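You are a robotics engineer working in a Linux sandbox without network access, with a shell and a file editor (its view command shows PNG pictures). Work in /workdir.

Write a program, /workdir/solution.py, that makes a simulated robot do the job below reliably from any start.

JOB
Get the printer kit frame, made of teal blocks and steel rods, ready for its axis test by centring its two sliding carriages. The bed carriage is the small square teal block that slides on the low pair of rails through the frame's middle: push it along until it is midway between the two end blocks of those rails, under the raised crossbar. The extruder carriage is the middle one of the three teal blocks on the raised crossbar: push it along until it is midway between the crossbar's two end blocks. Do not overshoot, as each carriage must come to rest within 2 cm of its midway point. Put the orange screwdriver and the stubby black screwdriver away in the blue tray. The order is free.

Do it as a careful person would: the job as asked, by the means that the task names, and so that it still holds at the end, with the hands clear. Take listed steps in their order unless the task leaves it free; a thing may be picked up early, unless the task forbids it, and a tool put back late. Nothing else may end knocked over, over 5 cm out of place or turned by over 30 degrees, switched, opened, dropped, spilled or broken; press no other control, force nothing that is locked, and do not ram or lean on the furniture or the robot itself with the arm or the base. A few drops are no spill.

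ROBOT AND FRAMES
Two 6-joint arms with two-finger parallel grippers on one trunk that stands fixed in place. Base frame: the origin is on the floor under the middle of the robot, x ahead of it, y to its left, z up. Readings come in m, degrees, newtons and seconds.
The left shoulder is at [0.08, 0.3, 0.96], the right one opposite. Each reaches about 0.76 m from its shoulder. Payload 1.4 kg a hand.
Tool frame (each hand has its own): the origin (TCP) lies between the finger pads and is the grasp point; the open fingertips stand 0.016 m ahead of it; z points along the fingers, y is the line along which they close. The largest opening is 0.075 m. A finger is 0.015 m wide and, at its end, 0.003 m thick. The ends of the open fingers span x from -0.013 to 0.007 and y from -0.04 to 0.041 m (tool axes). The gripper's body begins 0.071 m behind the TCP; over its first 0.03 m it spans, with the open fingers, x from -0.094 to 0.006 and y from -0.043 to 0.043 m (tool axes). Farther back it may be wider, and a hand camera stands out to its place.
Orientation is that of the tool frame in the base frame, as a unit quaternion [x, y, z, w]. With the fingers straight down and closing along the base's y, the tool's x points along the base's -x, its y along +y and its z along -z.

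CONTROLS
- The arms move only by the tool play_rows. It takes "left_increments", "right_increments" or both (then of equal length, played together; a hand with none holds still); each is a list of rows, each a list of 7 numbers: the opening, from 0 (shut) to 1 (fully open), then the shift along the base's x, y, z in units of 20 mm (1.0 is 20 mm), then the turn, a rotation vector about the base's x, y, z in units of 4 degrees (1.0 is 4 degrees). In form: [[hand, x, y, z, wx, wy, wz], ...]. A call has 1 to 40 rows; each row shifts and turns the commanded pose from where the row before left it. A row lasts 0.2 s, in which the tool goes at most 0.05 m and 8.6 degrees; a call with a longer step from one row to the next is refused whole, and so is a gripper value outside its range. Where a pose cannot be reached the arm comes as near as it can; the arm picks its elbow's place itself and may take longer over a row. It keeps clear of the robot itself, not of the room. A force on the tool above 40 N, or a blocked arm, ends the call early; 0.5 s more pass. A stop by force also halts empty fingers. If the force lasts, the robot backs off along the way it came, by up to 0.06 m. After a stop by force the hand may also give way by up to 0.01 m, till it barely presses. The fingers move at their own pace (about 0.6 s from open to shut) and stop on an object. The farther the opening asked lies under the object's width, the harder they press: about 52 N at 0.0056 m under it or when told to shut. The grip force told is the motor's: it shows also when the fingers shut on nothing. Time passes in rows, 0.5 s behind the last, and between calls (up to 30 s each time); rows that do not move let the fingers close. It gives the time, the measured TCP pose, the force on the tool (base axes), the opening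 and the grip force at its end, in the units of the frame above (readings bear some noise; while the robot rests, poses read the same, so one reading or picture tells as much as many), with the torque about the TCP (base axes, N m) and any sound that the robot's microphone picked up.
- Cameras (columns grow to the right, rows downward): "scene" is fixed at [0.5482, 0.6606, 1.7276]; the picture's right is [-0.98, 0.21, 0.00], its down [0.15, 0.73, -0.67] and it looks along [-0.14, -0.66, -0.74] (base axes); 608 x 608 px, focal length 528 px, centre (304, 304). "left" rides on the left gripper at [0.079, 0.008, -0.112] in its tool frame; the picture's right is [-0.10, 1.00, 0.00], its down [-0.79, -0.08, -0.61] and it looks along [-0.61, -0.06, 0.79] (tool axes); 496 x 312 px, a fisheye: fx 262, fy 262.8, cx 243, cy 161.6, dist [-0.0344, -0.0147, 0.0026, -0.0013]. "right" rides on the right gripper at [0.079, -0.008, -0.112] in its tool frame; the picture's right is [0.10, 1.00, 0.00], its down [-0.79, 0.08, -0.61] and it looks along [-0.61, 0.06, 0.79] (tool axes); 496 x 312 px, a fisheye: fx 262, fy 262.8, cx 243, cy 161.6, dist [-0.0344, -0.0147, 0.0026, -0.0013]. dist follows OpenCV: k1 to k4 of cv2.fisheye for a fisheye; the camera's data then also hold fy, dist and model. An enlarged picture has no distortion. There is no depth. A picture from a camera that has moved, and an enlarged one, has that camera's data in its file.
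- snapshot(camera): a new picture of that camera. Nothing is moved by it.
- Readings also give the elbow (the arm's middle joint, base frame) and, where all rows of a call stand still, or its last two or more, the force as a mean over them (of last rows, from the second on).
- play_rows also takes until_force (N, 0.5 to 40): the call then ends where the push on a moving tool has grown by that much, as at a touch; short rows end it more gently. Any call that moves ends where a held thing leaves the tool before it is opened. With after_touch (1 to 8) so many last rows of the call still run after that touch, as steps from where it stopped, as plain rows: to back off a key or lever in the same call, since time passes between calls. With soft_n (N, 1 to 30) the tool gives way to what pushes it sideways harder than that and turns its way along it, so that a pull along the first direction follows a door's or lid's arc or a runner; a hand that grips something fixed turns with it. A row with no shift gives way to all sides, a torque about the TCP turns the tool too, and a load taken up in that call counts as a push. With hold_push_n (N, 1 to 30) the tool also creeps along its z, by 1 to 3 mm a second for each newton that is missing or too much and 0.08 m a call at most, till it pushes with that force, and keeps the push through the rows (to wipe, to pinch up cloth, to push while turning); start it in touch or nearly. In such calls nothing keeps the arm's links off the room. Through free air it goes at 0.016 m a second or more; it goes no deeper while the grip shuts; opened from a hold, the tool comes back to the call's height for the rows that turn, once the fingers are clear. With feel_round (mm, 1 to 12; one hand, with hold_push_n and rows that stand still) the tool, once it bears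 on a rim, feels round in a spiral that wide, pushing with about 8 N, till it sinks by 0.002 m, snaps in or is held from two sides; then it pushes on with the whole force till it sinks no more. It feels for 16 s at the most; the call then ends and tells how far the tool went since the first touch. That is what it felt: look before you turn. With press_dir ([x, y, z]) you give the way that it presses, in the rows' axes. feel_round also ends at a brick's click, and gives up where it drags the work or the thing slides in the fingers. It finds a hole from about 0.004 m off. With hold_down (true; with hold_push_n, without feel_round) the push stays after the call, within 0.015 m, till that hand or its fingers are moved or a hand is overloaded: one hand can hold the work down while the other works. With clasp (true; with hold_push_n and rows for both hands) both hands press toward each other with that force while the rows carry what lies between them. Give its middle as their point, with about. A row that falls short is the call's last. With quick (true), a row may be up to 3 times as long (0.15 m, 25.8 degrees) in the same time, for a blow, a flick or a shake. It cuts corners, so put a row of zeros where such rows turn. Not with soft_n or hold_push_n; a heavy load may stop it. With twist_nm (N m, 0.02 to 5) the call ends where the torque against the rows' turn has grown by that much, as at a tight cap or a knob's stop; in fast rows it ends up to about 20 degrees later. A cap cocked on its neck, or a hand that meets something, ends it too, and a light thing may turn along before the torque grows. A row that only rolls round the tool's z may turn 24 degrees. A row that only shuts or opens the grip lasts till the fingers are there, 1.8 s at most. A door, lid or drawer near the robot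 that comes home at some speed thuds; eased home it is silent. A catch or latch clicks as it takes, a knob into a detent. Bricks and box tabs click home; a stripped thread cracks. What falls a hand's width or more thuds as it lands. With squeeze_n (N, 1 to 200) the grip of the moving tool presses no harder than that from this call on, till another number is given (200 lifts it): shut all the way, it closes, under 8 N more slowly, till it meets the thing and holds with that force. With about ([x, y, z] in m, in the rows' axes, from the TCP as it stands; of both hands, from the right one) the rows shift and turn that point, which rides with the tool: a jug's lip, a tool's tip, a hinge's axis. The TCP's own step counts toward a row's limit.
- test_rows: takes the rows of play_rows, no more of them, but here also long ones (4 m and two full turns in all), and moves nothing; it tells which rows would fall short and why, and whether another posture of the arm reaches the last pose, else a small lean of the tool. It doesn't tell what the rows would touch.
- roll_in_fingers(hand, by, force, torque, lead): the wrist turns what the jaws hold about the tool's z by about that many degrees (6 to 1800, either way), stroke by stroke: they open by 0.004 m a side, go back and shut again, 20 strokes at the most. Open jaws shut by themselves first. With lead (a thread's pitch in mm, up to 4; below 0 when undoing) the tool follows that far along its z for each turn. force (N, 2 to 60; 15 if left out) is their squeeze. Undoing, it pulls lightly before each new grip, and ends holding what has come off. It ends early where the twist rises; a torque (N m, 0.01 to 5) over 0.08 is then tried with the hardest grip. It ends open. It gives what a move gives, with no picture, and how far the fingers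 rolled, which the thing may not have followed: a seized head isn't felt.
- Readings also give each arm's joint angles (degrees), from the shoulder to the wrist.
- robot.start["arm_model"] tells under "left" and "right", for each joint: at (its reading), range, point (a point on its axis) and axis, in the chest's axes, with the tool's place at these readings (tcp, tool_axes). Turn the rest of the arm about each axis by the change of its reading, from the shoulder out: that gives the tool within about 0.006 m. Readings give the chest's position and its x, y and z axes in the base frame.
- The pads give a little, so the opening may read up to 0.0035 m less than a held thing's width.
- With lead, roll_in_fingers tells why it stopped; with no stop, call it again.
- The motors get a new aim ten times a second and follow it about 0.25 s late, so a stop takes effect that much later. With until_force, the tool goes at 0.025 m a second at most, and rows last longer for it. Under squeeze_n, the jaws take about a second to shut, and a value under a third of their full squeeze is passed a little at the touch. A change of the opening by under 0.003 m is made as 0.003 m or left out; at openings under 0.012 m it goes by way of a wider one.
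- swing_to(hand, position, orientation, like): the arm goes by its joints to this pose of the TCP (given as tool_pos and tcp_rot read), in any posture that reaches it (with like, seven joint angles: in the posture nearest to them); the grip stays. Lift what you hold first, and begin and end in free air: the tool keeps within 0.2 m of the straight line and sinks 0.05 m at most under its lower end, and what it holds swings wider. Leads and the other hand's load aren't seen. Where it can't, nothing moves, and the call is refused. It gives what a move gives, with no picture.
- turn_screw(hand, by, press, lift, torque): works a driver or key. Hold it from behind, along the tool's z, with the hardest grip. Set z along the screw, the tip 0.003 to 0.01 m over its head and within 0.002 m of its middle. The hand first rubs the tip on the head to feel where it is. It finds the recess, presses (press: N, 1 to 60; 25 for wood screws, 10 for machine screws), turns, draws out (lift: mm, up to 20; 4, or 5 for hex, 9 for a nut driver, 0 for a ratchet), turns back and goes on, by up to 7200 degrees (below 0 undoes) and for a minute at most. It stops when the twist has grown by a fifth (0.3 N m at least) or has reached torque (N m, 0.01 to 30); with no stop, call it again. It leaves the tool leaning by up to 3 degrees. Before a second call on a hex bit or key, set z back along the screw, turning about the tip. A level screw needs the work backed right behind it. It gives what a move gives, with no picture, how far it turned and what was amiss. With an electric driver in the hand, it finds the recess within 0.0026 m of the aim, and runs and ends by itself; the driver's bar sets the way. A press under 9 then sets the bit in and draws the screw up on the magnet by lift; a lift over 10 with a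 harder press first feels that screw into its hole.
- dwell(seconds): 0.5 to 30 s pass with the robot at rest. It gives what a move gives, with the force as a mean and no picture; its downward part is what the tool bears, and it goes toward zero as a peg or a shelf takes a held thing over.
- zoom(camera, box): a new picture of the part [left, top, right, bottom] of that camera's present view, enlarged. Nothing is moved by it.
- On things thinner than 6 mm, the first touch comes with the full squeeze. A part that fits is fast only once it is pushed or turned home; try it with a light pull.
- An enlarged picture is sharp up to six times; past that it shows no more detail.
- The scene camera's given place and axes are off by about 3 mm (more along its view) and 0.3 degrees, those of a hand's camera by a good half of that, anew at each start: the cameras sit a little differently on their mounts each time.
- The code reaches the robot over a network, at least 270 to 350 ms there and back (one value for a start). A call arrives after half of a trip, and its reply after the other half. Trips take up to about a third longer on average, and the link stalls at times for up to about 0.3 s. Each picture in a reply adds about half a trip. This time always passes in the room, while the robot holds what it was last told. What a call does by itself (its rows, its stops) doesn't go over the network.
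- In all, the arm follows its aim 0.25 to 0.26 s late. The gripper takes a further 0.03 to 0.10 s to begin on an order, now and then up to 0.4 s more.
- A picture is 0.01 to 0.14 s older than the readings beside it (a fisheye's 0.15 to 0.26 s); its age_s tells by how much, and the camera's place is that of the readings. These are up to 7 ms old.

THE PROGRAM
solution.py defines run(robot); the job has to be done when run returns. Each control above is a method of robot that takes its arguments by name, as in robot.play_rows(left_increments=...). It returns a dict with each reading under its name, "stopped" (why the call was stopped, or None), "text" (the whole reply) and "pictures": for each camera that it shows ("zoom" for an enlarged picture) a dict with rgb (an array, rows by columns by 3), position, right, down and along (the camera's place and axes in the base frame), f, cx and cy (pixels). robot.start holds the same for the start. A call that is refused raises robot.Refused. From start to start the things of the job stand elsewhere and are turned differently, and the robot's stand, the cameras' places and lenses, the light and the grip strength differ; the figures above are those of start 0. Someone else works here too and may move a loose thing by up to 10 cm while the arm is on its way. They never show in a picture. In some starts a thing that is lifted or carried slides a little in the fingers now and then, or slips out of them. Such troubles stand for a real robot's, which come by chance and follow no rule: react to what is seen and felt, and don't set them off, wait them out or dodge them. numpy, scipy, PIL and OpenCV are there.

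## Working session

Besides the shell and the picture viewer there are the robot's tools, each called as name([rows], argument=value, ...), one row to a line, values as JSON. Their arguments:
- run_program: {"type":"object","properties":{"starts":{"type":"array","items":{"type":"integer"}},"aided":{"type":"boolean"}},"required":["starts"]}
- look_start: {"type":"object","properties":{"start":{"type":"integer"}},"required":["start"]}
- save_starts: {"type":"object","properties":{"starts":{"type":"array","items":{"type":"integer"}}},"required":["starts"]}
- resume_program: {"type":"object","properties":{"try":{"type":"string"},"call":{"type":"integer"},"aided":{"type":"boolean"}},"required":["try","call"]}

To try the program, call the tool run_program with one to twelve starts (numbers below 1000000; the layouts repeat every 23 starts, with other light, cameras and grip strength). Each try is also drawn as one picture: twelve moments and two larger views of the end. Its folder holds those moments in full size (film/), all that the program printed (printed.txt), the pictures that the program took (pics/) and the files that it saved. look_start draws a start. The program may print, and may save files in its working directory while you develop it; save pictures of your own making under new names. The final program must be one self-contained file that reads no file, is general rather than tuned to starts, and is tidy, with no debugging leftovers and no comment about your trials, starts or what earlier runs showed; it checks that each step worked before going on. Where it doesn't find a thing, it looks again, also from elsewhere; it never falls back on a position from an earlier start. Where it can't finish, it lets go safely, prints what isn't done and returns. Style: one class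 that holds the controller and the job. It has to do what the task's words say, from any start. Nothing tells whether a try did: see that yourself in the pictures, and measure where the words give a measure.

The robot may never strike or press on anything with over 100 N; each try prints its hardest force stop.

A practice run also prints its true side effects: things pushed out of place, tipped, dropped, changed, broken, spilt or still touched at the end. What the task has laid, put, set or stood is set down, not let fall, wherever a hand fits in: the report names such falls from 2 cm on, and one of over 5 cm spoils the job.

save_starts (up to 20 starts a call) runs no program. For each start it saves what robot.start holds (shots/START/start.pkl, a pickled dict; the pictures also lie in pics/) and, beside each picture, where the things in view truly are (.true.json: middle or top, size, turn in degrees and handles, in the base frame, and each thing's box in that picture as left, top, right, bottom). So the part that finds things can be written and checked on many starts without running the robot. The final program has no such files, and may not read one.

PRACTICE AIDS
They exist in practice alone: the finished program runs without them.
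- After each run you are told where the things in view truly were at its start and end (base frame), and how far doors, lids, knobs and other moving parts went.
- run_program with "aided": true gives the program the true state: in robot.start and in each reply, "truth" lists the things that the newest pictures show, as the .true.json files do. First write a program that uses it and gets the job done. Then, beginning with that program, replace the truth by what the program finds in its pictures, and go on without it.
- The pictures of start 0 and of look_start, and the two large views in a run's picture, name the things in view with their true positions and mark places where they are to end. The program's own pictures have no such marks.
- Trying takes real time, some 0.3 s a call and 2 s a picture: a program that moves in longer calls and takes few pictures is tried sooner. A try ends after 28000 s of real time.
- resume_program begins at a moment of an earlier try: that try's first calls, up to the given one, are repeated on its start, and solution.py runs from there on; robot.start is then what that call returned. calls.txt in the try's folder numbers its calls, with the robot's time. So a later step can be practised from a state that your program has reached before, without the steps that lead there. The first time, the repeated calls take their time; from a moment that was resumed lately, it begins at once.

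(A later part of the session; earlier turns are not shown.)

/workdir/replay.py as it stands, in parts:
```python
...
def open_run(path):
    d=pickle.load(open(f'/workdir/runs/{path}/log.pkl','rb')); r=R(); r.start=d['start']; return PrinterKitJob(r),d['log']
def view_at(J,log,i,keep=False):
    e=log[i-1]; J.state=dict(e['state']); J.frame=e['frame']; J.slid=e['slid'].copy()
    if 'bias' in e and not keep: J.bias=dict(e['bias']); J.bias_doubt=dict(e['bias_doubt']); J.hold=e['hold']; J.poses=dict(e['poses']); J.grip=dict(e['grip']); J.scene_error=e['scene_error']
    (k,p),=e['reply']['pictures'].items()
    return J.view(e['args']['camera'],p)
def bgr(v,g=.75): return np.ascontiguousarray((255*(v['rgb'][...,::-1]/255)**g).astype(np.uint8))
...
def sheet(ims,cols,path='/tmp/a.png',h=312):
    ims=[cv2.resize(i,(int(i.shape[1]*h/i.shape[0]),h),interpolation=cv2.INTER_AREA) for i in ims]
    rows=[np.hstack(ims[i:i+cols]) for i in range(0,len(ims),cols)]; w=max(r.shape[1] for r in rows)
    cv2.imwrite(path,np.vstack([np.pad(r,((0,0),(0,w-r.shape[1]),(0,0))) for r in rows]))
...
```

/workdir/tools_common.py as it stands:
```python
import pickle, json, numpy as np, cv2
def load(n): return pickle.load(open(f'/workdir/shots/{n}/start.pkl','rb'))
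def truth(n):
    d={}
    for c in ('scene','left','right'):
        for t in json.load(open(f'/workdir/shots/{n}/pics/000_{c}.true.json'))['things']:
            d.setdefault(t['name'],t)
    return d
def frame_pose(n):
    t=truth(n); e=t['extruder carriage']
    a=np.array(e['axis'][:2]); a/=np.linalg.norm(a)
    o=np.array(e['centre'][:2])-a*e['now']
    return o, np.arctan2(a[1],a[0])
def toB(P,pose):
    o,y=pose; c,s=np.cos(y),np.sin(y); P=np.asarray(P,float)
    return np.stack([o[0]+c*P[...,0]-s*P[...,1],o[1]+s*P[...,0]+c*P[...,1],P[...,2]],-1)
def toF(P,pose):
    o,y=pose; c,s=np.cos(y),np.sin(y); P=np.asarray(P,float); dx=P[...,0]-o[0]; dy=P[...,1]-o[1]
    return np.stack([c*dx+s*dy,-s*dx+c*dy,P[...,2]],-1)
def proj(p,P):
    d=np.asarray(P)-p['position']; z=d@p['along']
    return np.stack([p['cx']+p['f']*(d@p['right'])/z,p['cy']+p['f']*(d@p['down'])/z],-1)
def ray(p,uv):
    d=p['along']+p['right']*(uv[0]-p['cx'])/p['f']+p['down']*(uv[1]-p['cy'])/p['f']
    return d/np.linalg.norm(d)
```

run_program(starts=[322,324,327,328,329,331,332,333,335,338,341,343])

```text
start 322: the program ran to its end; ended at 281 s after 135 calls; force stops 0; side effects: none; picture: runs/036_start322/film.png
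truly, at the start (base frame, m): black stubby screwdriver middle [0.544, -0.148, 0.753], turned -45.0 degrees; finished parts tray middle [0.26, 0.175, 0.754], turned -148.0 degrees; orange screwdriver middle [0.438, -0.042, 0.748], turned -45.0 degrees; bed carriage middle [0.667, 0.118, 0.824], slid to -0.075 (shut -0.125, open 0.12); extruder carriage middle [0.775, 0.147, 1.031], slid to 0.1 (shut -0.085, open 0.115); teal hex driver middle [0.356, 0.366, 0.747], turned -122.0 degrees; spare nut bag middle [0.335, 0.332, 0.749], turned -45.0 degrees; steel nut bag middle [0.466, 0.25, 0.752], turned -45.0 degrees; inner tension screw middle [0.527, 0.232, 0.821], turned to 0.0 degrees (shut 0.0, open 1080.0); outer tension screw middle [0.539, 0.245, 0.821], turned to 0.0 degrees (shut 0.0, open 1080.0); inner tension plunger middle [0.532, 0.227, 0.821], slid to 0.0 (shut 0.0, open 0.002); outer tension plunger middle [0.544, 0.24, 0.821], slid to 0.0 (shut 0.0, open 0.002); orange pulley bag middle [0.377, 0.403, 0.751], turned -44.0 degrees; short black screw middle [0.377, 0.181, 0.744], turned 123.0 degrees; long screw bag middle [0.48, 0.407, 0.75], turned -45.0 degrees; filament offcut middle [0.569, 0.35, 0.741], turned -45.0 degrees
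truly, at the end (base frame, m): black stubby screwdriver middle [0.266, 0.148, 0.757], turned 8.0 degrees; finished parts tray middle [0.26, 0.175, 0.754], turned -148.0 degrees; orange screwdriver middle [0.264, 0.177, 0.752], turned -8.0 degrees; bed carriage middle [0.723, 0.068, 0.824], slid to -0.0003 (shut -0.125, open 0.12); extruder carriage middle [0.715, 0.087, 1.029], slid to 0.0159 (shut -0.085, open 0.115); plate cleaner spray trigger middle [0.205, 0.785, 0.92], turned to -0.0 degrees (shut 0.0, open 20.0); plate cleaner spray middle [0.223, 0.81, 0.852], turned 55.0 degrees; guide book cover middle [0.346, 0.625, 0.767], turned to -0.0 degrees (shut 0.0, open 175.0); assembly guide book middle [0.346, 0.625, 0.755], turned -52.0 degrees; print spatula middle [0.34, 0.534, 0.776], turned -155.0 degrees; long screw tray middle [0.117, 0.838, 0.75], turned -41.0 degrees; white tool tray middle [0.359, 0.649, 0.767], turned -52.0 degrees; sponge middle [-0.035, 0.834, 0.756]; orange pulley bag middle [0.377, 0.403, 0.751], turned -44.0 degrees; spare nut bag middle [0.335, 0.332, 0.749], turned -45.0 degrees; felt glue dauber middle [0.074, 0.909, 0.774], turned -45.0 degrees
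truly, parts that move: bed carriage slides from -125 (shut) to 120 (open) mm: -75 at the start, -75 to -0.3 on the way, -0.3 at the end; extruder carriage slides from -85 (shut) to 115 (open) mm: 100 at the start, 15.9 to 100 on the way, 15.9 at the end; inner tension screw turns from 0 (shut) to 1080 (open) degrees: 0 at the start, 0 to 0 on the way, 0 at the end; outer tension screw turns from 0 (shut) to 1080 (open) degrees: 0 at the start, 0 to 0 on the way, 0 at the end; inner tension plunger slides from 0 (shut) to 2 (open) mm: 0 at the start, 0 to 0 on the way, 0 at the end; outer tension plunger slides from 0 (shut) to 2 (open) mm: 0 at the start, 0 to 0 on the way, 0 at the end; plate cleaner spray trigger turns from 0 (shut) to 20 (open) degrees: -0 at the start, -0 to -0 on the way, -0 at the end; guide book cover turns from 0 (shut) to 175 (open) degrees: -0 at the start, -0 to -0 on the way, -0 at the end
Both carriages are centred and both screwdrivers lie in the blue tray.

start 324: the program ran to its end; ended at 423 s after 163 calls; force stops 0; side effects: none; picture: runs/036_start324/film.png
truly, at the start (base frame, m): black stubby screwdriver middle [0.23, -0.539, 0.753], turned -90.0 degrees; finished parts tray middle [0.265, 0.02, 0.754], turned 54.0 degrees; orange screwdriver middle [0.23, -0.389, 0.748], turned -90.0 degrees; bed carriage middle [0.505, -0.439, 0.824], slid to -0.075 (shut -0.125, open 0.12); extruder carriage middle [0.602, -0.494, 1.031], slid to 0.1 (shut -0.085, open 0.115); gantry motor lead middle [0.336, -0.479, 0.867]; tape lock middle [0.265, -0.821, 0.754], slid to 0.0 (shut 0.0, open 0.007); plate cleaner spray trigger middle [0.65, 0.36, 0.92], turned to -0.0 degrees (shut 0.0, open 20.0);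 gantry cable bundle middle [0.389, -0.507, 0.75], turned -94.0 degrees; maroon nut driver middle [0.4, -0.772, 0.758], turned -46.0 degrees; tape measure middle [0.261, -0.854, 0.754], turned -162.0 degrees; large hex key middle [0.427, -0.638, 0.743], turned -70.0 degrees; tape hook middle [0.255, -0.876, 0.754], slid to -0.0 (shut 0.0, open 0.5); plate cleaner spray middle [0.68, 0.365, 0.852], turned 10.0 degrees; guide book cover middle [0.637, 0.148, 0.767], turned to -0.0 degrees (shut 0.0, open 175.0); long screw tray middle [0.625, 0.46, 0.75], turned -86.0 degrees
truly, at the end (base frame, m): black stubby screwdriver middle [0.235, 0.037, 0.757], turned 72.0 degrees; finished parts tray middle [0.266, 0.02, 0.754], turned 54.0 degrees; orange screwdriver middle [0.263, 0.03, 0.752], turned 97.0 degrees; bed carriage middle [0.509, -0.511, 0.824], slid to -0.0021 (shut -0.125, open 0.12); extruder carriage middle [0.515, -0.494, 1.029], slid to 0.0132 (shut -0.085, open 0.115); gantry motor lead middle [0.336, -0.478, 0.866]; gantry cable bundle middle [0.389, -0.507, 0.75], turned -94.0 degrees; maroon nut driver middle [0.4, -0.772, 0.758], turned -46.0 degrees; large hex key middle [0.427, -0.638, 0.743], turned -70.0 degrees; cross gantry middle [0.492, -0.507, 1.027], slid to -0.0021 (shut -0.1, open 0.1)
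truly, parts that move: bed carriage slides from -125 (shut) to 120 (open) mm: -75 at the start, -75 to -2.1 on the way, -2.1 at the end; extruder carriage slides from -85 (shut) to 115 (open) mm: 100 at the start, 13.1 to 100 on the way, 13.2 at the end; tape lock slides from 0 (shut) to 7 (open) mm: 0 at the start, 0 to 0 on the way, 0 at the end; plate cleaner spray trigger turns from 0 (shut) to 20 (open) degrees: -0 at the start, -0 to -0 on the way, -0 at the end; tape hook slides from 0 (shut) to 500 (open) mm: -0 at the start, -0 to -0 on the way, -0 at the end; guide book cover turns from 0 (shut) to 175 (open) degrees: -0 at the start, -0 to -0 on the way, -0 at the end; feed key slides from 0 (shut) to 2 (open) mm: -0 at the start, -0 to -0 on the way, -0 at the end; heat key slides from 0 (shut) to 2 (open) mm: -0 at the start, -0 to -0 on the way, -0 at the end
Both carriages are centred and both screwdrivers lie in the blue tray.

start 327: the program ran to its end; ended at 331 s after 147 calls; force stops 0; side effects: none; picture: runs/036_start327/film.png
truly, at the start (base frame, m): black stubby screwdriver middle [0.544, -0.148, 0.753], turned -45.0 degrees; finished parts tray middle [0.256, 0.163, 0.754], turned -20.0 degrees; orange screwdriver middle [0.438, -0.042, 0.748], turned -45.0 degrees; bed carriage middle [0.667, 0.118, 0.824], slid to -0.075 (shut -0.125, open 0.12); extruder carriage middle [0.775, 0.147, 1.031], slid to 0.1 (shut -0.085, open 0.115); teal hex driver middle [0.356, 0.366, 0.747], turned -122.0 degrees; spare nut bag middle [0.335, 0.332, 0.749], turned -45.0 degrees; steel nut bag middle [0.466, 0.25, 0.752], turned -45.0 degrees; inner tension screw middle [0.527, 0.232, 0.821], turned to 0.0 degrees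 (shut 0.0, open 1080.0); outer tension screw middle [0.539, 0.245, 0.821], turned to 0.0 degrees (shut 0.0, open 1080.0); inner tension plunger middle [0.532, 0.227, 0.821], slid to 0.0 (shut 0.0, open 0.002); orange pulley bag middle [0.377, 0.403, 0.751], turned -44.0 degrees; outer tension plunger middle [0.544, 0.24, 0.821], slid to 0.0 (shut 0.0, open 0.002); short black screw middle [0.377, 0.181, 0.744], turned 123.0 degrees; long screw bag middle [0.48, 0.407, 0.75], turned -45.0 degrees; filament offcut middle [0.569, 0.35, 0.741], turned -45.0 degrees
truly, at the end (base frame, m): black stubby screwdriver middle [0.284, 0.157, 0.757], turned 41.0 degrees; finished parts tray middle [0.257, 0.161, 0.754], turned -20.0 degrees; orange screwdriver middle [0.252, 0.171, 0.752], turned 30.0 degrees; bed carriage middle [0.723, 0.067, 0.824], slid to 0.0003 (shut -0.125, open 0.12); extruder carriage middle [0.711, 0.083, 1.029], slid to 0.0096 (shut -0.085, open 0.115); guide book cover middle [0.346, 0.625, 0.767], turned to -0.0 degrees (shut 0.0, open 175.0); print spatula middle [0.34, 0.534, 0.776], turned -155.0 degrees; white tool tray middle [0.359, 0.649, 0.767], turned -52.0 degrees; orange pulley bag middle [0.377, 0.403, 0.751], turned -44.0 degrees; spare nut bag middle [0.335, 0.332, 0.749], turned -45.0 degrees
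truly, parts that move: bed carriage slides from -125 (shut) to 120 (open) mm: -75 at the start, -75 to 0.3 on the way, 0.3 at the end; extruder carriage slides from -85 (shut) to 115 (open) mm: 100 at the start, 9.6 to 100 on the way, 9.6 at the end; inner tension screw turns from 0 (shut) to 1080 (open) degrees: 0 at the start, 0 to 0 on the way, 0 at the end; outer tension screw turns from 0 (shut) to 1080 (open) degrees: 0 at the start, 0 to 0 on the way, 0 at the end; inner tension plunger slides from 0 (shut) to 2 (open) mm: 0 at the start, 0 to 0 on the way, 0 at the end; outer tension plunger slides from 0 (shut) to 2 (open) mm: 0 at the start, 0 to 0 on the way, 0 at the end; guide book cover turns from 0 (shut) to 175 (open) degrees: -0 at the start, -0 to -0 on the way, -0 at the end; tape lock slides from 0 (shut) to 7 (open) mm: 0 at the start, 0 to 0 on the way, 0 at the end
Both carriages are centred and both screwdrivers lie in the blue tray.

start 328: the program ran to its end; ended at 407 s after 189 calls; force stops 0; side effects: none; picture: runs/036_start328/film.png
truly, at the start (base frame, m): black stubby screwdriver middle [0.544, -0.006, 0.753], turned -45.0 degrees; finished parts tray middle [0.252, 0.395, 0.754], turned 150.0 degrees; orange screwdriver middle [0.438, 0.1, 0.748], turned -45.0 degrees; bed carriage middle [0.667, 0.259, 0.824], slid to -0.075 (shut -0.125, open 0.12); extruder carriage middle [0.775, 0.288, 1.031], slid to 0.1 (shut -0.085, open 0.115); short black screw middle [0.377, 0.323, 0.744], turned 123.0 degrees; inner tension plunger middle [0.532, 0.368, 0.821], slid to 0.0 (shut 0.0, open 0.002); steel nut bag middle [0.466, 0.392, 0.752], turned -45.0 degrees; outer tension plunger middle [0.544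, 0.382, 0.821], slid to 0.0 (shut 0.0, open 0.002); pliers handle middle [0.556, 0.269, 0.745], turned to -0.0 degrees (shut 0.0, open 24.0); blue pliers middle [0.581, 0.298, 0.745], turned -45.0 degrees; teal hex driver middle [0.356, 0.507, 0.747], turned -122.0 degrees; spare nut bag middle [0.335, 0.473, 0.749], turned -45.0 degrees; gantry motor lead middle [0.576, 0.112, 0.867]; bed motor lead middle [0.615, 0.409, 0.75]; orange pulley bag middle [0.377, 0.545, 0.751], turned -44.0 degrees
truly, at the end (base frame, m): black stubby screwdriver middle [0.259, 0.429, 0.757], turned -7.0 degrees; finished parts tray middle [0.25, 0.402, 0.754], turned 150.0 degrees; orange screwdriver middle [0.25, 0.404, 0.752], turned 12.0 degrees; bed carriage middle [0.72, 0.211, 0.824], slid to -0.0036 (shut -0.125, open 0.12); extruder carriage middle [0.714, 0.227, 1.029], slid to 0.0138 (shut -0.085, open 0.115); spare nut bag middle [0.335, 0.473, 0.749], turned -45.0 degrees; orange pulley bag middle [0.377, 0.545, 0.751], turned -44.0 degrees; print spatula middle [0.34, 0.675, 0.776], turned -155.0 degrees; teal hex driver middle [0.356, 0.507, 0.747], turned -122.0 degrees; guide book cover middle [0.346, 0.767, 0.767], turned to -0.0 degrees (shut 0.0, open 175.0); white tool tray middle [0.359, 0.791, 0.767], turned -52.0 degrees; short black screw middle [0.377, 0.323, 0.744], turned 123.0 degrees; long screw bag middle [0.48, 0.549, 0.75], turned -45.0 degrees; teal screwdriver middle [0.406, 0.746, 0.781], turned -168.0 degrees
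truly, parts that move: bed carriage slides from -125 (shut) to 120 (open) mm: -75 at the start, -75 to -3.6 on the way, -3.6 at the end; extruder carriage slides from -85 (shut) to 115 (open) mm: 100 at the start, 13.8 to 100 on the way, 13.8 at the end; inner tension plunger slides from 0 (shut) to 2 (open) mm: 0 at the start, 0 to 0 on the way, 0 at the end; outer tension plunger slides from 0 (shut) to 2 (open) mm: 0 at the start, 0 to 0 on the way, 0 at the end; pliers handle turns from 0 (shut) to 24 (open) degrees: -0 at the start, -0 to -0 on the way, -0 at the end; guide book cover turns from 0 (shut) to 175 (open) degrees: -0 at the start, -0 to -0 on the way, -0 at the end; tape lock slides from 0 (shut) to 7 (open) mm: 0 at the start, 0 to 0 on the way, 0 at the end; inner tension screw turns from 0 (shut) to 1080 (open) degrees: 0 at the start, 0 to 0 on the way, 0 at the end
Both carriages are centred and both screwdrivers lie in the blue tray.

start 329: the program ran to its end; ended at 369 s after 167 calls; force stops 0; side effects: none; picture: runs/036_start329/film.png
truly, at the start (base frame, m): black stubby screwdriver middle [0.28, -0.589, 0.753], turned -90.0 degrees; finished parts tray middle [0.298, -0.049, 0.754], turned 109.0 degrees; orange screwdriver middle [0.28, -0.439, 0.748], turned -90.0 degrees; bed carriage middle [0.555, -0.489, 0.824], slid to -0.075 (shut -0.125, open 0.12); extruder carriage middle [0.652, -0.544, 1.031], slid to 0.1 (shut -0.085, open 0.115); gantry motor lead middle [0.386, -0.529, 0.867]; gantry cable bundle middle [0.439, -0.557, 0.75], turned -94.0 degrees; sponge middle [0.565, 0.515, 0.756]; plate cleaner spray trigger middle [0.7, 0.31, 0.92], turned to -0.0 degrees (shut 0.0, open 20.0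); tape lock middle [0.315, -0.871, 0.754], slid to 0.0 (shut 0.0, open 0.007); maroon nut driver middle [0.45, -0.822, 0.758], turned -46.0 degrees; long screw tray middle [0.675, 0.41, 0.75], turned -86.0 degrees; large hex key middle [0.477, -0.688, 0.743], turned -70.0 degrees; tape measure middle [0.311, -0.904, 0.754], turned -162.0 degrees; plate cleaner spray middle [0.73, 0.315, 0.852], turned 10.0 degrees; lift cable bundle middle [0.503, -0.561, 0.75], turned -1.0 degrees
truly, at the end (base frame, m): black stubby screwdriver middle [0.319, -0.055, 0.757], turned 58.0 degrees; finished parts tray middle [0.299, -0.05, 0.754], turned 109.0 degrees; orange screwdriver middle [0.285, -0.049, 0.752], turned -119.0 degrees; bed carriage middle [0.559, -0.562, 0.824], slid to -0.0019 (shut -0.125, open 0.12); extruder carriage middle [0.565, -0.544, 1.029], slid to 0.013 (shut -0.085, open 0.115); gantry motor lead middle [0.386, -0.528, 0.867]; gantry cable bundle middle [0.439, -0.557, 0.75], turned -94.0 degrees; tape lock middle [0.315, -0.871, 0.754], slid to 0.0 (shut 0.0, open 0.007)
truly, parts that move: bed carriage slides from -125 (shut) to 120 (open) mm: -75 at the start, -75 to -1.9 on the way, -1.9 at the end; extruder carriage slides from -85 (shut) to 115 (open) mm: 100 at the start, 13 to 100 on the way, 13 at the end; plate cleaner spray trigger turns from 0 (shut) to 20 (open) degrees: -0 at the start, -0 to -0 on the way, -0 at the end; tape lock slides from 0 (shut) to 7 (open) mm: 0 at the start, 0 to 0 on the way, 0 at the end; tape hook slides from 0 (shut) to 500 (open) mm: -0 at the start, -0 to -0 on the way, -0 at the end; cross gantry slides from -100 (shut) to 100 (open) mm: -0.6 at the start, -1.9 to -0.6 on the way, -1.9 at the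 end; pliers handle turns from 0 (shut) to 24 (open) degrees: -0 at the start, -0 to -0 on the way, -0 at the end; inner tension plunger slides from 0 (shut) to 2 (open) mm: 0 at the start, 0 to 0 on the way, 0 at the end
Both carriages are centred and both screwdrivers lie in the blue tray.

start 331: the program ran to its end; ended at 337 s after 154 calls; force stops 0; side effects: none; picture: runs/036_start331/film.png
truly, at the start (base frame, m): black stubby screwdriver middle [0.28, -0.539, 0.753], turned -90.0 degrees; finished parts tray middle [0.338, -0.076, 0.754], turned 118.0 degrees; orange screwdriver middle [0.28, -0.389, 0.748], turned -90.0 degrees; bed carriage middle [0.555, -0.439, 0.824], slid to -0.075 (shut -0.125, open 0.12); extruder carriage middle [0.652, -0.494, 1.031], slid to 0.1 (shut -0.085, open 0.115); gantry motor lead middle [0.386, -0.479, 0.867]; tape lock middle [0.315, -0.821, 0.754], slid to 0.0 (shut 0.0, open 0.007); tape measure middle [0.311, -0.854, 0.754], turned -162.0 degrees; tape hook middle [0.305, -0.876, 0.754], slid to -0.0 (shut 0.0, open 0.5); maroon nut driver middle [0.45, -0.772, 0.758], turned -46.0 degrees; gantry cable bundle middle [0.439, -0.507, 0.75], turned -94.0 degrees; plate cleaner spray trigger middle [0.7, 0.36, 0.92], turned to -0.0 degrees (shut 0.0, open 20.0); large hex key middle [0.477, -0.638, 0.743], turned -70.0 degrees; sponge middle [0.565, 0.565, 0.756]; feed key middle [0.332, -0.921, 0.771], slid to -0.0 (shut 0.0, open 0.002); guide book cover middle [0.687, 0.148, 0.767], turned to -0.0 degrees (shut 0.0, open 175.0)
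truly, at the end (base frame, m): black stubby screwdriver middle [0.352, -0.101, 0.757], turned -1.0 degrees; finished parts tray middle [0.338, -0.078, 0.754], turned 118.0 degrees; orange screwdriver middle [0.349, -0.068, 0.752], turned -15.0 degrees; bed carriage middle [0.559, -0.512, 0.824], slid to -0.0021 (shut -0.125, open 0.12); extruder carriage middle [0.563, -0.494, 1.029], slid to 0.0113 (shut -0.085, open 0.115); gantry motor lead middle [0.386, -0.478, 0.867]; tape lock middle [0.315, -0.821, 0.754], slid to 0.0 (shut 0.0, open 0.007); tape measure middle [0.311, -0.854, 0.754], turned -162.0 degrees; gantry cable bundle middle [0.439, -0.507, 0.75], turned -94.0 degrees
truly, parts that move: bed carriage slides from -125 (shut) to 120 (open) mm: -75 at the start, -75 to -2.1 on the way, -2.1 at the end; extruder carriage slides from -85 (shut) to 115 (open) mm: 100 at the start, 11.3 to 100 on the way, 11.3 at the end; tape lock slides from 0 (shut) to 7 (open) mm: 0 at the start, 0 to 0 on the way, 0 at the end; tape hook slides from 0 (shut) to 500 (open) mm: -0 at the start, -0 to -0 on the way, -0 at the end; plate cleaner spray trigger turns from 0 (shut) to 20 (open) degrees: -0 at the start, -0 to -0 on the way, -0 at the end; feed key slides from 0 (shut) to 2 (open) mm: -0 at the start, -0 to -0 on the way, -0 at the end; guide book cover turns from 0 (shut) to 175 (open) degrees: -0 at the start, -0 to -0 on the way, -0 at the end; heat key slides from 0 (shut) to 2 (open) mm: -0 at the start, -0 to -0 on the way, -0 at the end
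Both carriages are centred and both screwdrivers lie in the blue tray.

start 332: the program ran to its end; ended at 302 s after 138 calls; force stops 0; side effects: none; picture: runs/036_start332/film.png
truly, at the start (base frame, m): black stubby screwdriver middle [0.544, -0.148, 0.753], turned -45.0 degrees; finished parts tray middle [0.253, 0.245, 0.754], turned 166.0 degrees; orange screwdriver middle [0.438, -0.042, 0.748], turned -45.0 degrees; bed carriage middle [0.667, 0.118, 0.824], slid to -0.075 (shut -0.125, open 0.12); extruder carriage middle [0.775, 0.147, 1.031], slid to 0.1 (shut -0.085, open 0.115); teal hex driver middle [0.356, 0.366, 0.747], turned -122.0 degrees; spare nut bag middle [0.335, 0.332, 0.749], turned -45.0 degrees; steel nut bag middle [0.466, 0.25, 0.752], turned -45.0 degrees; inner tension screw middle [0.527, 0.232, 0.821], turned to 0.0 degrees (shut 0.0, open 1080.0); outer tension screw middle [0.539, 0.245, 0.821], turned to 0.0 degrees (shut 0.0, open 1080.0); inner tension plunger middle [0.532, 0.227, 0.821], slid to 0.0 (shut 0.0, open 0.002); outer tension plunger middle [0.544, 0.24, 0.821], slid to 0.0 (shut 0.0, open 0.002); orange pulley bag middle [0.377, 0.403, 0.751], turned -44.0 degrees; short black screw middle [0.377, 0.181, 0.744], turned 123.0 degrees; long screw bag middle [0.48, 0.407, 0.75], turned -45.0 degrees; filament offcut middle [0.569, 0.35, 0.741], turned -45.0 degrees
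truly, at the end (base frame, m): black stubby screwdriver middle [0.245, 0.229, 0.757], turned -37.0 degrees; finished parts tray middle [0.253, 0.246, 0.754], turned 166.0 degrees; orange screwdriver middle [0.248, 0.265, 0.752], turned -51.0 degrees; bed carriage middle [0.721, 0.069, 0.824], slid to -0.0019 (shut -0.125, open 0.12); extruder carriage middle [0.716, 0.088, 1.029], slid to 0.0172 (shut -0.085, open 0.115); plate cleaner spray trigger middle [0.205, 0.785, 0.92], turned to -0.0 degrees (shut 0.0, open 20.0); plate cleaner spray middle [0.223, 0.81, 0.852], turned 55.0 degrees; guide book cover middle [0.346, 0.625, 0.767], turned to -0.0 degrees (shut 0.0, open 175.0); assembly guide book middle [0.346, 0.625, 0.755], turned -52.0 degrees; print spatula middle [0.34, 0.534, 0.776], turned -155.0 degrees; long screw tray middle [0.117, 0.838, 0.75], turned -41.0 degrees; sponge middle [-0.035, 0.834, 0.756]; white tool tray middle [0.359, 0.649, 0.767], turned -52.0 degrees; felt glue dauber middle [0.074, 0.909, 0.774], turned -45.0 degrees; orange pulley bag middle [0.377, 0.403, 0.751], turned -44.0 degrees; spare nut bag middle [0.335, 0.332, 0.749], turned -45.0 degrees
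truly, parts that move: bed carriage slides from -125 (shut) to 120 (open) mm: -75 at the start, -75 to -1.9 on the way, -1.9 at the end; extruder carriage slides from -85 (shut) to 115 (open) mm: 100 at the start, 17.2 to 100 on the way, 17.2 at the end; inner tension screw turns from 0 (shut) to 1080 (open) degrees: 0 at the start, 0 to 0 on the way, 0 at the end; outer tension screw turns from 0 (shut) to 1080 (open) degrees: 0 at the start, 0 to 0 on the way, 0 at the end; inner tension plunger slides from 0 (shut) to 2 (open) mm: 0 at the start, 0 to 0 on the way, 0 at the end; outer tension plunger slides from 0 (shut) to 2 (open) mm: 0 at the start, 0 to 0 on the way, 0 at the end; guide book cover turns from 0 (shut) to 175 (open) degrees: -0 at the start, -0 to -0 on the way, -0 at the end; pliers handle turns from 0 (shut) to 24 (open) degrees: -0 at the start, -0 to -0 on the way, -0 at the end
Both carriages are centred and both screwdrivers lie in the blue tray.

start 333: the program ran to its end; ended at 434 s after 189 calls; force stops 0; side effects: none; picture: runs/036_start333/film.png
truly, at the start (base frame, m): black stubby screwdriver middle [0.544, -0.148, 0.753], turned -45.0 degrees; finished parts tray middle [0.239, 0.249, 0.754], turned 116.0 degrees; orange screwdriver middle [0.438, -0.042, 0.748], turned -45.0 degrees; bed carriage middle [0.667, 0.118, 0.824], slid to -0.075 (shut -0.125, open 0.12); extruder carriage middle [0.775, 0.147, 1.031], slid to 0.1 (shut -0.085, open 0.115); teal hex driver middle [0.356, 0.366, 0.747], turned -122.0 degrees; spare nut bag middle [0.335, 0.332, 0.749], turned -45.0 degrees; steel nut bag middle [0.466, 0.25, 0.752], turned -45.0 degrees; inner tension screw middle [0.527, 0.232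, 0.821], turned to 0.0 degrees (shut 0.0, open 1080.0); outer tension screw middle [0.539, 0.245, 0.821], turned to 0.0 degrees (shut 0.0, open 1080.0); inner tension plunger middle [0.532, 0.227, 0.821], slid to 0.0 (shut 0.0, open 0.002); outer tension plunger middle [0.544, 0.24, 0.821], slid to 0.0 (shut 0.0, open 0.002); orange pulley bag middle [0.377, 0.403, 0.751], turned -44.0 degrees; short black screw middle [0.377, 0.181, 0.744], turned 123.0 degrees; long screw bag middle [0.48, 0.407, 0.75], turned -45.0 degrees; filament offcut middle [0.569, 0.35, 0.741], turned -45.0 degrees
truly, at the end (base frame, m): black stubby screwdriver middle [0.255, 0.267, 0.757], turned -40.0 degrees; finished parts tray middle [0.235, 0.243, 0.754], turned 117.0 degrees; orange screwdriver middle [0.239, 0.238, 0.752], turned -13.0 degrees; bed carriage middle [0.724, 0.067, 0.824], slid to 0.001 (shut -0.125, open 0.12); extruder carriage middle [0.714, 0.086, 1.029], slid to 0.0133 (shut -0.085, open 0.115); guide book cover middle [0.346, 0.625, 0.767], turned to -0.0 degrees (shut 0.0, open 175.0); print spatula middle [0.34, 0.534, 0.776], turned -155.0 degrees; white tool tray middle [0.359, 0.649, 0.767], turned -52.0 degrees; orange pulley bag middle [0.377, 0.403, 0.751], turned -44.0 degrees; spare nut bag middle [0.335, 0.332, 0.749], turned -45.0 degrees; teal hex driver middle [0.356, 0.366, 0.747], turned -122.0 degrees
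truly, parts that move: bed carriage slides from -125 (shut) to 120 (open) mm: -75 at the start, -75 to 1 on the way, 1 at the end; extruder carriage slides from -85 (shut) to 115 (open) mm: 100 at the start, 13.3 to 100 on the way, 13.3 at the end; inner tension screw turns from 0 (shut) to 1080 (open) degrees: 0 at the start, 0 to 0 on the way, 0 at the end; outer tension screw turns from 0 (shut) to 1080 (open) degrees: 0 at the start, 0 to 0 on the way, 0 at the end; inner tension plunger slides from 0 (shut) to 2 (open) mm: 0 at the start, 0 to 0 on the way, 0 at the end; outer tension plunger slides from 0 (shut) to 2 (open) mm: 0 at the start, 0 to 0 on the way, 0 at the end; guide book cover turns from 0 (shut) to 175 (open) degrees: -0 at the start, -0 to -0 on the way, -0 at the end; pliers handle turns from 0 (shut) to 24 (open) degrees: -0 at the start, -0 to -0 on the way, -0 at the end
Both carriages are centred and both screwdrivers lie in the blue tray.

start 335: the program ran to its end; ended at 466 s after 204 calls; force stops 0; side effects: none; picture: runs/036_start335/film.png
truly, at the start (base frame, m): black stubby screwdriver middle [0.28, -0.589, 0.753], turned -90.0 degrees; finished parts tray middle [0.355, -0.028, 0.754], turned -144.0 degrees; orange screwdriver middle [0.28, -0.439, 0.748], turned -90.0 degrees; bed carriage middle [0.555, -0.489, 0.824], slid to -0.075 (shut -0.125, open 0.12); extruder carriage middle [0.652, -0.544, 1.031], slid to 0.1 (shut -0.085, open 0.115); gantry motor lead middle [0.386, -0.529, 0.867]; gantry cable bundle middle [0.439, -0.557, 0.75], turned -94.0 degrees; sponge middle [0.565, 0.515, 0.756]; tape lock middle [0.315, -0.871, 0.754], slid to 0.0 (shut 0.0, open 0.007); plate cleaner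 spray trigger middle [0.7, 0.31, 0.92], turned to -0.0 degrees (shut 0.0, open 20.0); maroon nut driver middle [0.45, -0.822, 0.758], turned -46.0 degrees; tape measure middle [0.311, -0.904, 0.754], turned -162.0 degrees; long screw tray middle [0.675, 0.41, 0.75], turned -86.0 degrees; large hex key middle [0.477, -0.688, 0.743], turned -70.0 degrees; tape hook middle [0.305, -0.926, 0.754], slid to -0.0 (shut 0.0, open 0.5); plate cleaner spray middle [0.73, 0.315, 0.852], turned 10.0 degrees
truly, at the end (base frame, m): black stubby screwdriver middle [0.361, -0.052, 0.757], turned 14.0 degrees; finished parts tray middle [0.355, -0.029, 0.754], turned -143.0 degrees; orange screwdriver middle [0.359, -0.029, 0.752], turned -6.0 degrees; bed carriage middle [0.559, -0.562, 0.824], slid to -0.002 (shut -0.125, open 0.12); extruder carriage middle [0.565, -0.544, 1.029], slid to 0.0132 (shut -0.085, open 0.115); gantry motor lead middle [0.386, -0.528, 0.867]; gantry cable bundle middle [0.439, -0.557, 0.75], turned -94.0 degrees; tape lock middle [0.315, -0.871, 0.754], slid to 0.0 (shut 0.0, open 0.007)
truly, parts that move: bed carriage slides from -125 (shut) to 120 (open) mm: -75 at the start, -75 to -2 on the way, -2 at the end; extruder carriage slides from -85 (shut) to 115 (open) mm: 100 at the start, 13.2 to 100 on the way, 13.2 at the end; tape lock slides from 0 (shut) to 7 (open) mm: 0 at the start, 0 to 0 on the way, 0 at the end; plate cleaner spray trigger turns from 0 (shut) to 20 (open) degrees: -0 at the start, -0 to -0 on the way, -0 at the end; tape hook slides from 0 (shut) to 500 (open) mm: -0 at the start, -0 to -0 on the way, -0 at the end; cross gantry slides from -100 (shut) to 100 (open) mm: -0.6 at the start, -1.9 to -0.6 on the way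, -1.9 at the end; feed key slides from 0 (shut) to 2 (open) mm: -0 at the start, -0 to -0 on the way, -0 at the end; inner tension plunger slides from 0 (shut) to 2 (open) mm: 0 at the start, 0 to 0 on the way, 0 at the end
   STOP 138 stopped in row 6 (right hand): the held thing left the tool; the commanded pose is now the measured one
   STOP 160 stopped in row 4 (right hand): the held thing left the tool; the commanded pose is now the measured one
Both carriages are centred and both screwdrivers lie in the blue tray.

start 338: the program ran to its end; ended at 324 s after 147 calls; force stops 0; side effects: none; picture: runs/036_start338/film.png
truly, at the start (base frame, m): black stubby screwdriver middle [0.28, -0.539, 0.753], turned -90.0 degrees; finished parts tray middle [0.337, -0.062, 0.754], turned -29.0 degrees; orange screwdriver middle [0.28, -0.389, 0.748], turned -90.0 degrees; bed carriage middle [0.555, -0.439, 0.824], slid to -0.075 (shut -0.125, open 0.12); extruder carriage middle [0.652, -0.494, 1.031], slid to 0.1 (shut -0.085, open 0.115); gantry motor lead middle [0.386, -0.479, 0.867]; tape lock middle [0.315, -0.821, 0.754], slid to 0.0 (shut 0.0, open 0.007); tape measure middle [0.311, -0.854, 0.754], turned -162.0 degrees; tape hook middle [0.305, -0.876, 0.754], slid to -0.0 (shut 0.0, open 0.5); maroon nut driver middle [0.45, -0.772, 0.758], turned -46.0 degrees; gantry cable bundle middle [0.439, -0.507, 0.75], turned -94.0 degrees; plate cleaner spray trigger middle [0.7, 0.36, 0.92], turned to -0.0 degrees (shut 0.0, open 20.0); large hex key middle [0.477, -0.638, 0.743], turned -70.0 degrees; sponge middle [0.565, 0.565, 0.756]; feed key middle [0.332, -0.921, 0.771], slid to -0.0 (shut 0.0, open 0.002); guide book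 cover middle [0.687, 0.148, 0.767], turned to -0.0 degrees (shut 0.0, open 175.0)
truly, at the end (base frame, m): black stubby screwdriver middle [0.32, -0.082, 0.757], turned -52.0 degrees; finished parts tray middle [0.337, -0.062, 0.754], turned -29.0 degrees; orange screwdriver middle [0.342, -0.069, 0.752], turned -68.0 degrees; bed carriage middle [0.559, -0.511, 0.824], slid to -0.0025 (shut -0.125, open 0.12); extruder carriage middle [0.563, -0.494, 1.029], slid to 0.0113 (shut -0.085, open 0.115); gantry motor lead middle [0.386, -0.478, 0.867]; tape lock middle [0.315, -0.821, 0.754], slid to 0.0 (shut 0.0, open 0.007); gantry cable bundle middle [0.439, -0.507, 0.75], turned -94.0 degrees; tape measure middle [0.311, -0.854, 0.754], turned -162.0 degrees
truly, parts that move: bed carriage slides from -125 (shut) to 120 (open) mm: -75 at the start, -75 to -2.5 on the way, -2.5 at the end; extruder carriage slides from -85 (shut) to 115 (open) mm: 100 at the start, 11.3 to 100 on the way, 11.3 at the end; tape lock slides from 0 (shut) to 7 (open) mm: 0 at the start, 0 to 0 on the way, 0 at the end; tape hook slides from 0 (shut) to 500 (open) mm: -0 at the start, -0 to -0 on the way, -0 at the end; plate cleaner spray trigger turns from 0 (shut) to 20 (open) degrees: -0 at the start, -0 to -0 on the way, -0 at the end; feed key slides from 0 (shut) to 2 (open) mm: -0 at the start, -0 to -0 on the way, -0 at the end; guide book cover turns from 0 (shut) to 175 (open) degrees: -0 at the start, -0 to -0 on the way, -0 at the end; heat key slides from 0 (shut) to 2 (open) mm: -0 at the start, -0 to -0 on the way, -0 at the end
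Both carriages are centred and both screwdrivers lie in the blue tray.

start 341: the program ran to its end; ended at 472 s after 212 calls; force stops 0; side effects: none; picture: runs/036_start341/film.png
truly, at the start (base frame, m): black stubby screwdriver middle [0.544, -0.148, 0.753], turned -45.0 degrees; finished parts tray middle [0.229, 0.291, 0.754], turned -33.0 degrees; orange screwdriver middle [0.438, -0.042, 0.748], turned -45.0 degrees; bed carriage middle [0.667, 0.118, 0.824], slid to -0.075 (shut -0.125, open 0.12); extruder carriage middle [0.775, 0.147, 1.031], slid to 0.1 (shut -0.085, open 0.115); teal hex driver middle [0.356, 0.366, 0.747], turned -122.0 degrees; spare nut bag middle [0.335, 0.332, 0.749], turned -45.0 degrees; steel nut bag middle [0.466, 0.25, 0.752], turned -45.0 degrees; inner tension screw middle [0.527, 0.232, 0.821], turned to 0.0 degrees (shut 0.0, open 1080.0); outer tension screw middle [0.539, 0.245, 0.821], turned to 0.0 degrees (shut 0.0, open 1080.0); outer tension plunger middle [0.544, 0.24, 0.821], slid to 0.0 (shut 0.0, open 0.002); orange pulley bag middle [0.377, 0.403, 0.751], turned -44.0 degrees; short black screw middle [0.377, 0.181, 0.744], turned 123.0 degrees; long screw bag middle [0.48, 0.407, 0.75], turned -45.0 degrees; filament offcut middle [0.569, 0.35, 0.741], turned -45.0 degrees; long black screw middle [0.553, 0.434, 0.743], turned -46.0 degrees
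truly, at the end (base frame, m): black stubby screwdriver middle [0.261, 0.303, 0.757], turned -56.0 degrees; finished parts tray middle [0.228, 0.291, 0.754], turned -33.0 degrees; orange screwdriver middle [0.229, 0.296, 0.752], turned 106.0 degrees; bed carriage middle [0.722, 0.068, 0.824], slid to -0.0006 (shut -0.125, open 0.12); extruder carriage middle [0.711, 0.083, 1.029], slid to 0.0101 (shut -0.085, open 0.115); guide book cover middle [0.346, 0.625, 0.767], turned to -0.0 degrees (shut 0.0, open 175.0); print spatula middle [0.34, 0.534, 0.776], turned -155.0 degrees; white tool tray middle [0.359, 0.649, 0.767], turned -52.0 degrees; orange pulley bag middle [0.377, 0.403, 0.751], turned -44.0 degrees; spare nut bag middle [0.335, 0.332, 0.749], turned -45.0 degrees; teal screwdriver middle [0.406, 0.605, 0.781], turned -168.0 degrees; teal hex driver middle [0.356, 0.366, 0.747], turned -122.0 degrees
truly, parts that move: bed carriage slides from -125 (shut) to 120 (open) mm: -75 at the start, -75 to -0.6 on the way, -0.6 at the end; extruder carriage slides from -85 (shut) to 115 (open) mm: 100 at the start, 10.1 to 100 on the way, 10.1 at the end; inner tension screw turns from 0 (shut) to 1080 (open) degrees: 0 at the start, 0 to 0 on the way, 0 at the end; outer tension screw turns from 0 (shut) to 1080 (open) degrees: 0 at the start, 0 to 0 on the way, 0 at the end; outer tension plunger slides from 0 (shut) to 2 (open) mm: 0 at the start, 0 to 0 on the way, 0 at the end; guide book cover turns from 0 (shut) to 175 (open) degrees: -0 at the start, -0 to -0 on the way, -0 at the end; inner tension plunger slides from 0 (shut) to 2 (open) mm: 0 at the start, 0 to 0 on the way, 0 at the end; pliers handle turns from 0 (shut) to 24 (open) degrees: -0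 at the start, -0 to -0 on the way, -0 at the end
Both carriages are centred and both screwdrivers lie in the blue tray.

start 343: the program ran to its end; ended at 317 s after 151 calls; force stops 0; side effects: none; picture: runs/036_start343/film.png
truly, at the start (base frame, m): black stubby screwdriver middle [0.33, -0.539, 0.753], turned -90.0 degrees; finished parts tray middle [0.342, 0.017, 0.754], turned 91.0 degrees; orange screwdriver middle [0.33, -0.389, 0.748], turned -90.0 degrees; bed carriage middle [0.605, -0.439, 0.824], slid to -0.075 (shut -0.125, open 0.12); extruder carriage middle [0.702, -0.494, 1.031], slid to 0.1 (shut -0.085, open 0.115); gantry motor lead middle [0.436, -0.479, 0.867]; tape measure middle [0.361, -0.854, 0.754], turned -162.0 degrees; tape hook middle [0.355, -0.876, 0.754], slid to -0.0 (shut 0.0, open 0.5); gantry cable bundle middle [0.489, -0.507, 0.75], turned -94.0 degrees; maroon nut driver middle [0.5, -0.772, 0.758], turned -46.0 degrees; plate cleaner spray trigger middle [0.75, 0.36, 0.92], turned to -0.0 degrees (shut 0.0, open 20.0); sponge middle [0.615, 0.565, 0.756]; feed key middle [0.382, -0.921, 0.771], slid to -0.0 (shut 0.0, open 0.002); large hex key middle [0.527, -0.638, 0.743], turned -70.0 degrees; heat key middle [0.405, -0.921, 0.771], slid to -0.0 (shut 0.0, open 0.002); long screw tray middle [0.725, 0.46, 0.75], turned -86.0 degrees
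truly, at the end (base frame, m): black stubby screwdriver middle [0.341, -0.009, 0.757], turned -28.0 degrees; finished parts tray middle [0.34, 0.015, 0.754], turned 91.0 degrees; orange screwdriver middle [0.352, 0.02, 0.752], turned -40.0 degrees; bed carriage middle [0.609, -0.513, 0.824], slid to -0.0002 (shut -0.125, open 0.12); extruder carriage middle [0.616, -0.494, 1.029], slid to 0.014 (shut -0.085, open 0.115); gantry motor lead middle [0.436, -0.478, 0.867]; tape lock middle [0.365, -0.821, 0.754], slid to 0.0 (shut 0.0, open 0.007)
truly, parts that move: bed carriage slides from -125 (shut) to 120 (open) mm: -75 at the start, -75 to -0.2 on the way, -0.2 at the end; extruder carriage slides from -85 (shut) to 115 (open) mm: 100 at the start, 14 to 100 on the way, 14 at the end; tape hook slides from 0 (shut) to 500 (open) mm: -0 at the start, -0 to -0 on the way, -0 at the end; plate cleaner spray trigger turns from 0 (shut) to 20 (open) degrees: -0 at the start, -0 to -0 on the way, -0 at the end; feed key slides from 0 (shut) to 2 (open) mm: -0 at the start, -0 to -0 on the way, -0 at the end; heat key slides from 0 (shut) to 2 (open) mm: -0 at the start, -0 to -0 on the way, -0 at the end; print key slides from 0 (shut) to 2 (open) mm: -0 at the start, -0 to -0 on the way, -0 at the end; tape lock slides from 0 (shut) to 7 (open) mm: 0 at the start, 0 to 0 on the way, 0 at the end
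Both carriages are centred and both screwdrivers lie in the blue tray.
```

```bash
cd /workdir && for s in 328 341 333; do echo "== $s"; grep -E "GRASP|UNFIN|SEARCH|CARRY|LAY| tool .* dark" runs/036_start$s/trace.txt | awk '$1+0>=100' | cut -c1-150 | head -24; done
```

```text
== 328
103 SEARCH blue tray t 212
106 SEARCH stubby black screwdriver t 218
108 tool s dark [350, 180] 0.14 [251, 198, 245] 0.35
109 tool s dark [550, 440] 0.14 [654, 470, 314] 0.54
110 tool s dark [390, -40] 0.14 [481, -31, 247] 0.28
111 tool s dark [330, 400] 0.14 [322, 527, 327] 0.41
112 tool s dark [590, -180] 0.14 [701, -203, 145] 0.32
113 tool s dark [570, 100] 0.14 [594, 168, 114] 0.52
115 tool l dark [590, 460] 0.14 [652, 464, 332] 0.54
118 tool r dark [550, -40] 0.14 [535, 0, 313] 0.83
120 GRASP stubby black screwdriver right [ 0.    0.31 -0.95] -1.0 [-3, -3, 8] 13 0.6 [-0.   -0.31  0.95] stopover [322, 241, 320] cpu 1.9
123 tool r dark [535, 0] 0.02 [534, 0, 315] 0.94
125 tool r dark [534, 0] 0.02 [535, -1, 314] 0.96
128 tool r dark [535, -1] 0.02 [536, 0, 314] 0.94
135 CARRY [318, 241, 761]
137 LAY [322, 241, 320] [318, 241, 761] [ 0.2   0.24 -0.95] tray [250, 392, 150]
146 tool r dark [322, 241] 0.02 [324, 247, 315] 0.63
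146 tool r dark [322, 241] 0.14 [324, 247, 315] 0.63
149 UNFINISHED neither hand can take it from where it lies
149 GRASP stubby black screwdriver left [ 0.16 -0.1  -0.98] -1.0 [-12, 1, 6] 13 0.6 [0. 0. 1.] stopover None cpu 2.5
152 tool l dark [324, 247] 0.02 [326, 247, 319] 1.0
155 tool l dark [326, 247] 0.02 [326, 246, 319] 0.96
158 tool l dark [326, 246] 0.02 [324, 247, 319] 0.91
165 CARRY [229, 429, 762]
== 341
102 SEARCH stubby black screwdriver t 232
104 tool s dark [350, 120] 0.14 [368, 180, 131] 0.42
105 tool s dark [590, 340] 0.14 [654, 327, 310] 0.58
106 tool s dark [410, -100] 0.14 [525, -149, 104] 0.41
107 tool s dark [350, 340] 0.14 [347, 363, 129] 0.49
108 tool s dark [410, -320] 0.14 [521, -246, 98] 0.21
109 tool s dark [590, 120] 0.14 [591, 26, 109] 0.46
110 tool s dark [170, -100] 0.14 [136, 1, 277] 0.19
112 tool r dark [550, -240] 0.14 [532, -144, 313] 0.84
114 GRASP stubby black screwdriver right [ 0.    0.31 -0.95] -1.0 [-3, -3, 8] 13 0.6 [-0.   -0.31  0.95] stopover [288, 149, 0] cpu 2.3
117 tool r dark [532, -144] 0.02 [532, -144, 314] 0.95
120 tool r dark [532, -144] 0.02 [532, -144, 314] 0.95
123 tool r dark [532, -144] 0.02 [533, -144, 314] 0.93
130 CARRY [285, 146, 761]
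132 LAY [288, 149, 0] [285, 146, 761] [ 0.    0.31 -0.95] tray [229, 284, 147]
140 tool r dark [288, 149] 0.02 [282, 147, 7] 0.67
140 tool r dark [288, 149] 0.14 [282, 147, 7] 0.67
142 GRASP stubby black screwdriver right [ 0.16  0.4  -0.9 ] -1.0 [22, -4, 8] 9 0.52 [0. 0. 1.] stopover [295, 195, 20] cpu 2.8
145 tool r dark [282, 147] 0.02 [282, 149, 1] 0.91
148 tool r dark [282, 149] 0.02 [283, 148, 4] 0.87
151 tool r dark [283, 148] 0.02 [285, 147, 4] 0.75
158 CARRY [317, 199, 761]
160 LAY [295, 195, 20] [317, 199, 761] [ 0.01  0.43 -0.9 ] tray [229, 284, 147]
169 tool r dark [295, 195] 0.02 [292, 198, 24] 0.95
== 333
100 tool r dark [590, -220] 0.14 [530, -139, 316] 0.51
102 tool r dark [490, -160] 0.14 [531, -139, 310] 0.66
106 tool l dark [470, -60] 0.14 [531, -140, 314] 0.94
108 GRASP stubby black screwdriver right [-0.31  0.29 -0.9 ] -1.0 [8, -3, 10] 12 0.59 [ 0.31 -0.29  0.9 ] stopover [335, 113, 180] cpu 3.2
111 tool r dark [531, -140] 0.02 [532, -138, 314] 0.85
113 tool r dark [532, -138] 0.02 [532, -138, 315] 0.88
116 tool r dark [532, -138] 0.02 [532, -137, 314] 0.91
123 CARRY [327, 116, 763]
126 LAY [335, 113, 180] [327, 116, 763] [ 0.31 -0.29 -0.9 ] tray [234, 242, 117]
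132 UNFINISHED it could not be set down on the way
132 CARRY [536, -146, 763]
139 LAY [532, -137, 314] [536, -146, 763] [-0.    0.43 -0.9 ] tray [234, 242, 117]
147 GRASP stubby black screwdriver right [-0.31  0.2  -0.93] -1.0 [0, -2, 9] 13 0.6 [0. 0. 1.] stopover None cpu 1.6
150 tool r dark [532, -137] 0.02 [522, -134, 311] 0.69
153 tool r dark [522, -134] 0.02 [521, -135, 311] 0.79
156 tool r dark [521, -135] 0.02 [522, -134, 309] 0.75
164 CARRY [240, 272, 766]
169 LAY [238, 278, 320] [237, 277, 766] [-0.11  0.35 -0.93] tray [231, 247, 116]
177 tool r dark [236, 274] 0.02 [235, 280, 321] 0.51
177 tool r dark [238, 278] 0.14 [236, 279, 321] 0.53
181 SEARCH blue tray t 427
183 SEARCH orange screwdriver t 427
185 SEARCH blue tray t 427
187 SEARCH stubby black screwdriver t 427
```

```bash
cd /workdir && export OMP_NUM_THREADS=1 && awk '($1+0>=123 && $1+0<=132)' runs/036_start333/trace.txt | cut -c1-140; cat > /tmp/t333.py <<'E'
from replay import *
J,log=open_run('036_start333')
for i in range(127,132):
    t=log[i-1]['reply']['text']; print(i,[l[:200] for l in t.splitlines() if not l.startswith(('left','right_','right joints','chest','clock'))])
sheet([bgr(view_at(J,log,126))],1,h=400)
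E
python3 /tmp/t333.py | cut -c1-330
```

```text
123   glide r [7, -5, 26] off [-1, -1, 0] z 801 F [12, 1, -3] 
123 CARRY [327, 116, 763]
125   sweep r 44 zmax 876 open 26 t 317
125   carried cpu 3.4
126 sight r 23/24 d0.8[8, 1, 3] sd[2, 4, 6] slid[0, 4]+-[4.0, 4.0] sh[15, -15, -2] tw[-2.8, -0.9, -4.2]
126 LAY [335, 113, 180] [327, 116, 763] [ 0.31 -0.29 -0.9 ] tray [234, 242, 117]
127   glide r [-12, 2, -20] off [0, -1, -1] z 794 F [1, 0, -1] 
128   glide r [0, 1, -26] off [2, 3, 13] z 781 F [0, -2, 1] 
129   glide r [-2, -3, -13] off [5, 3, 10] z 778 F [0, 4, 5] 
130   touch r [1, 0, -1] z 778 F [0, 2, 5] 2.4 
131   glide r [-6, -3, 27] off [-4, -5, -24] z 781 F [2, 5, -1] 
132   glide r [4, 5, 24] off [-4, -3, -8] z 797 F [-2, -6, 0] 
132 UNFINISHED it could not be set down on the way
132 CARRY [536, -146, 763]
127 []
128 []
129 []
130 []
131 []
```

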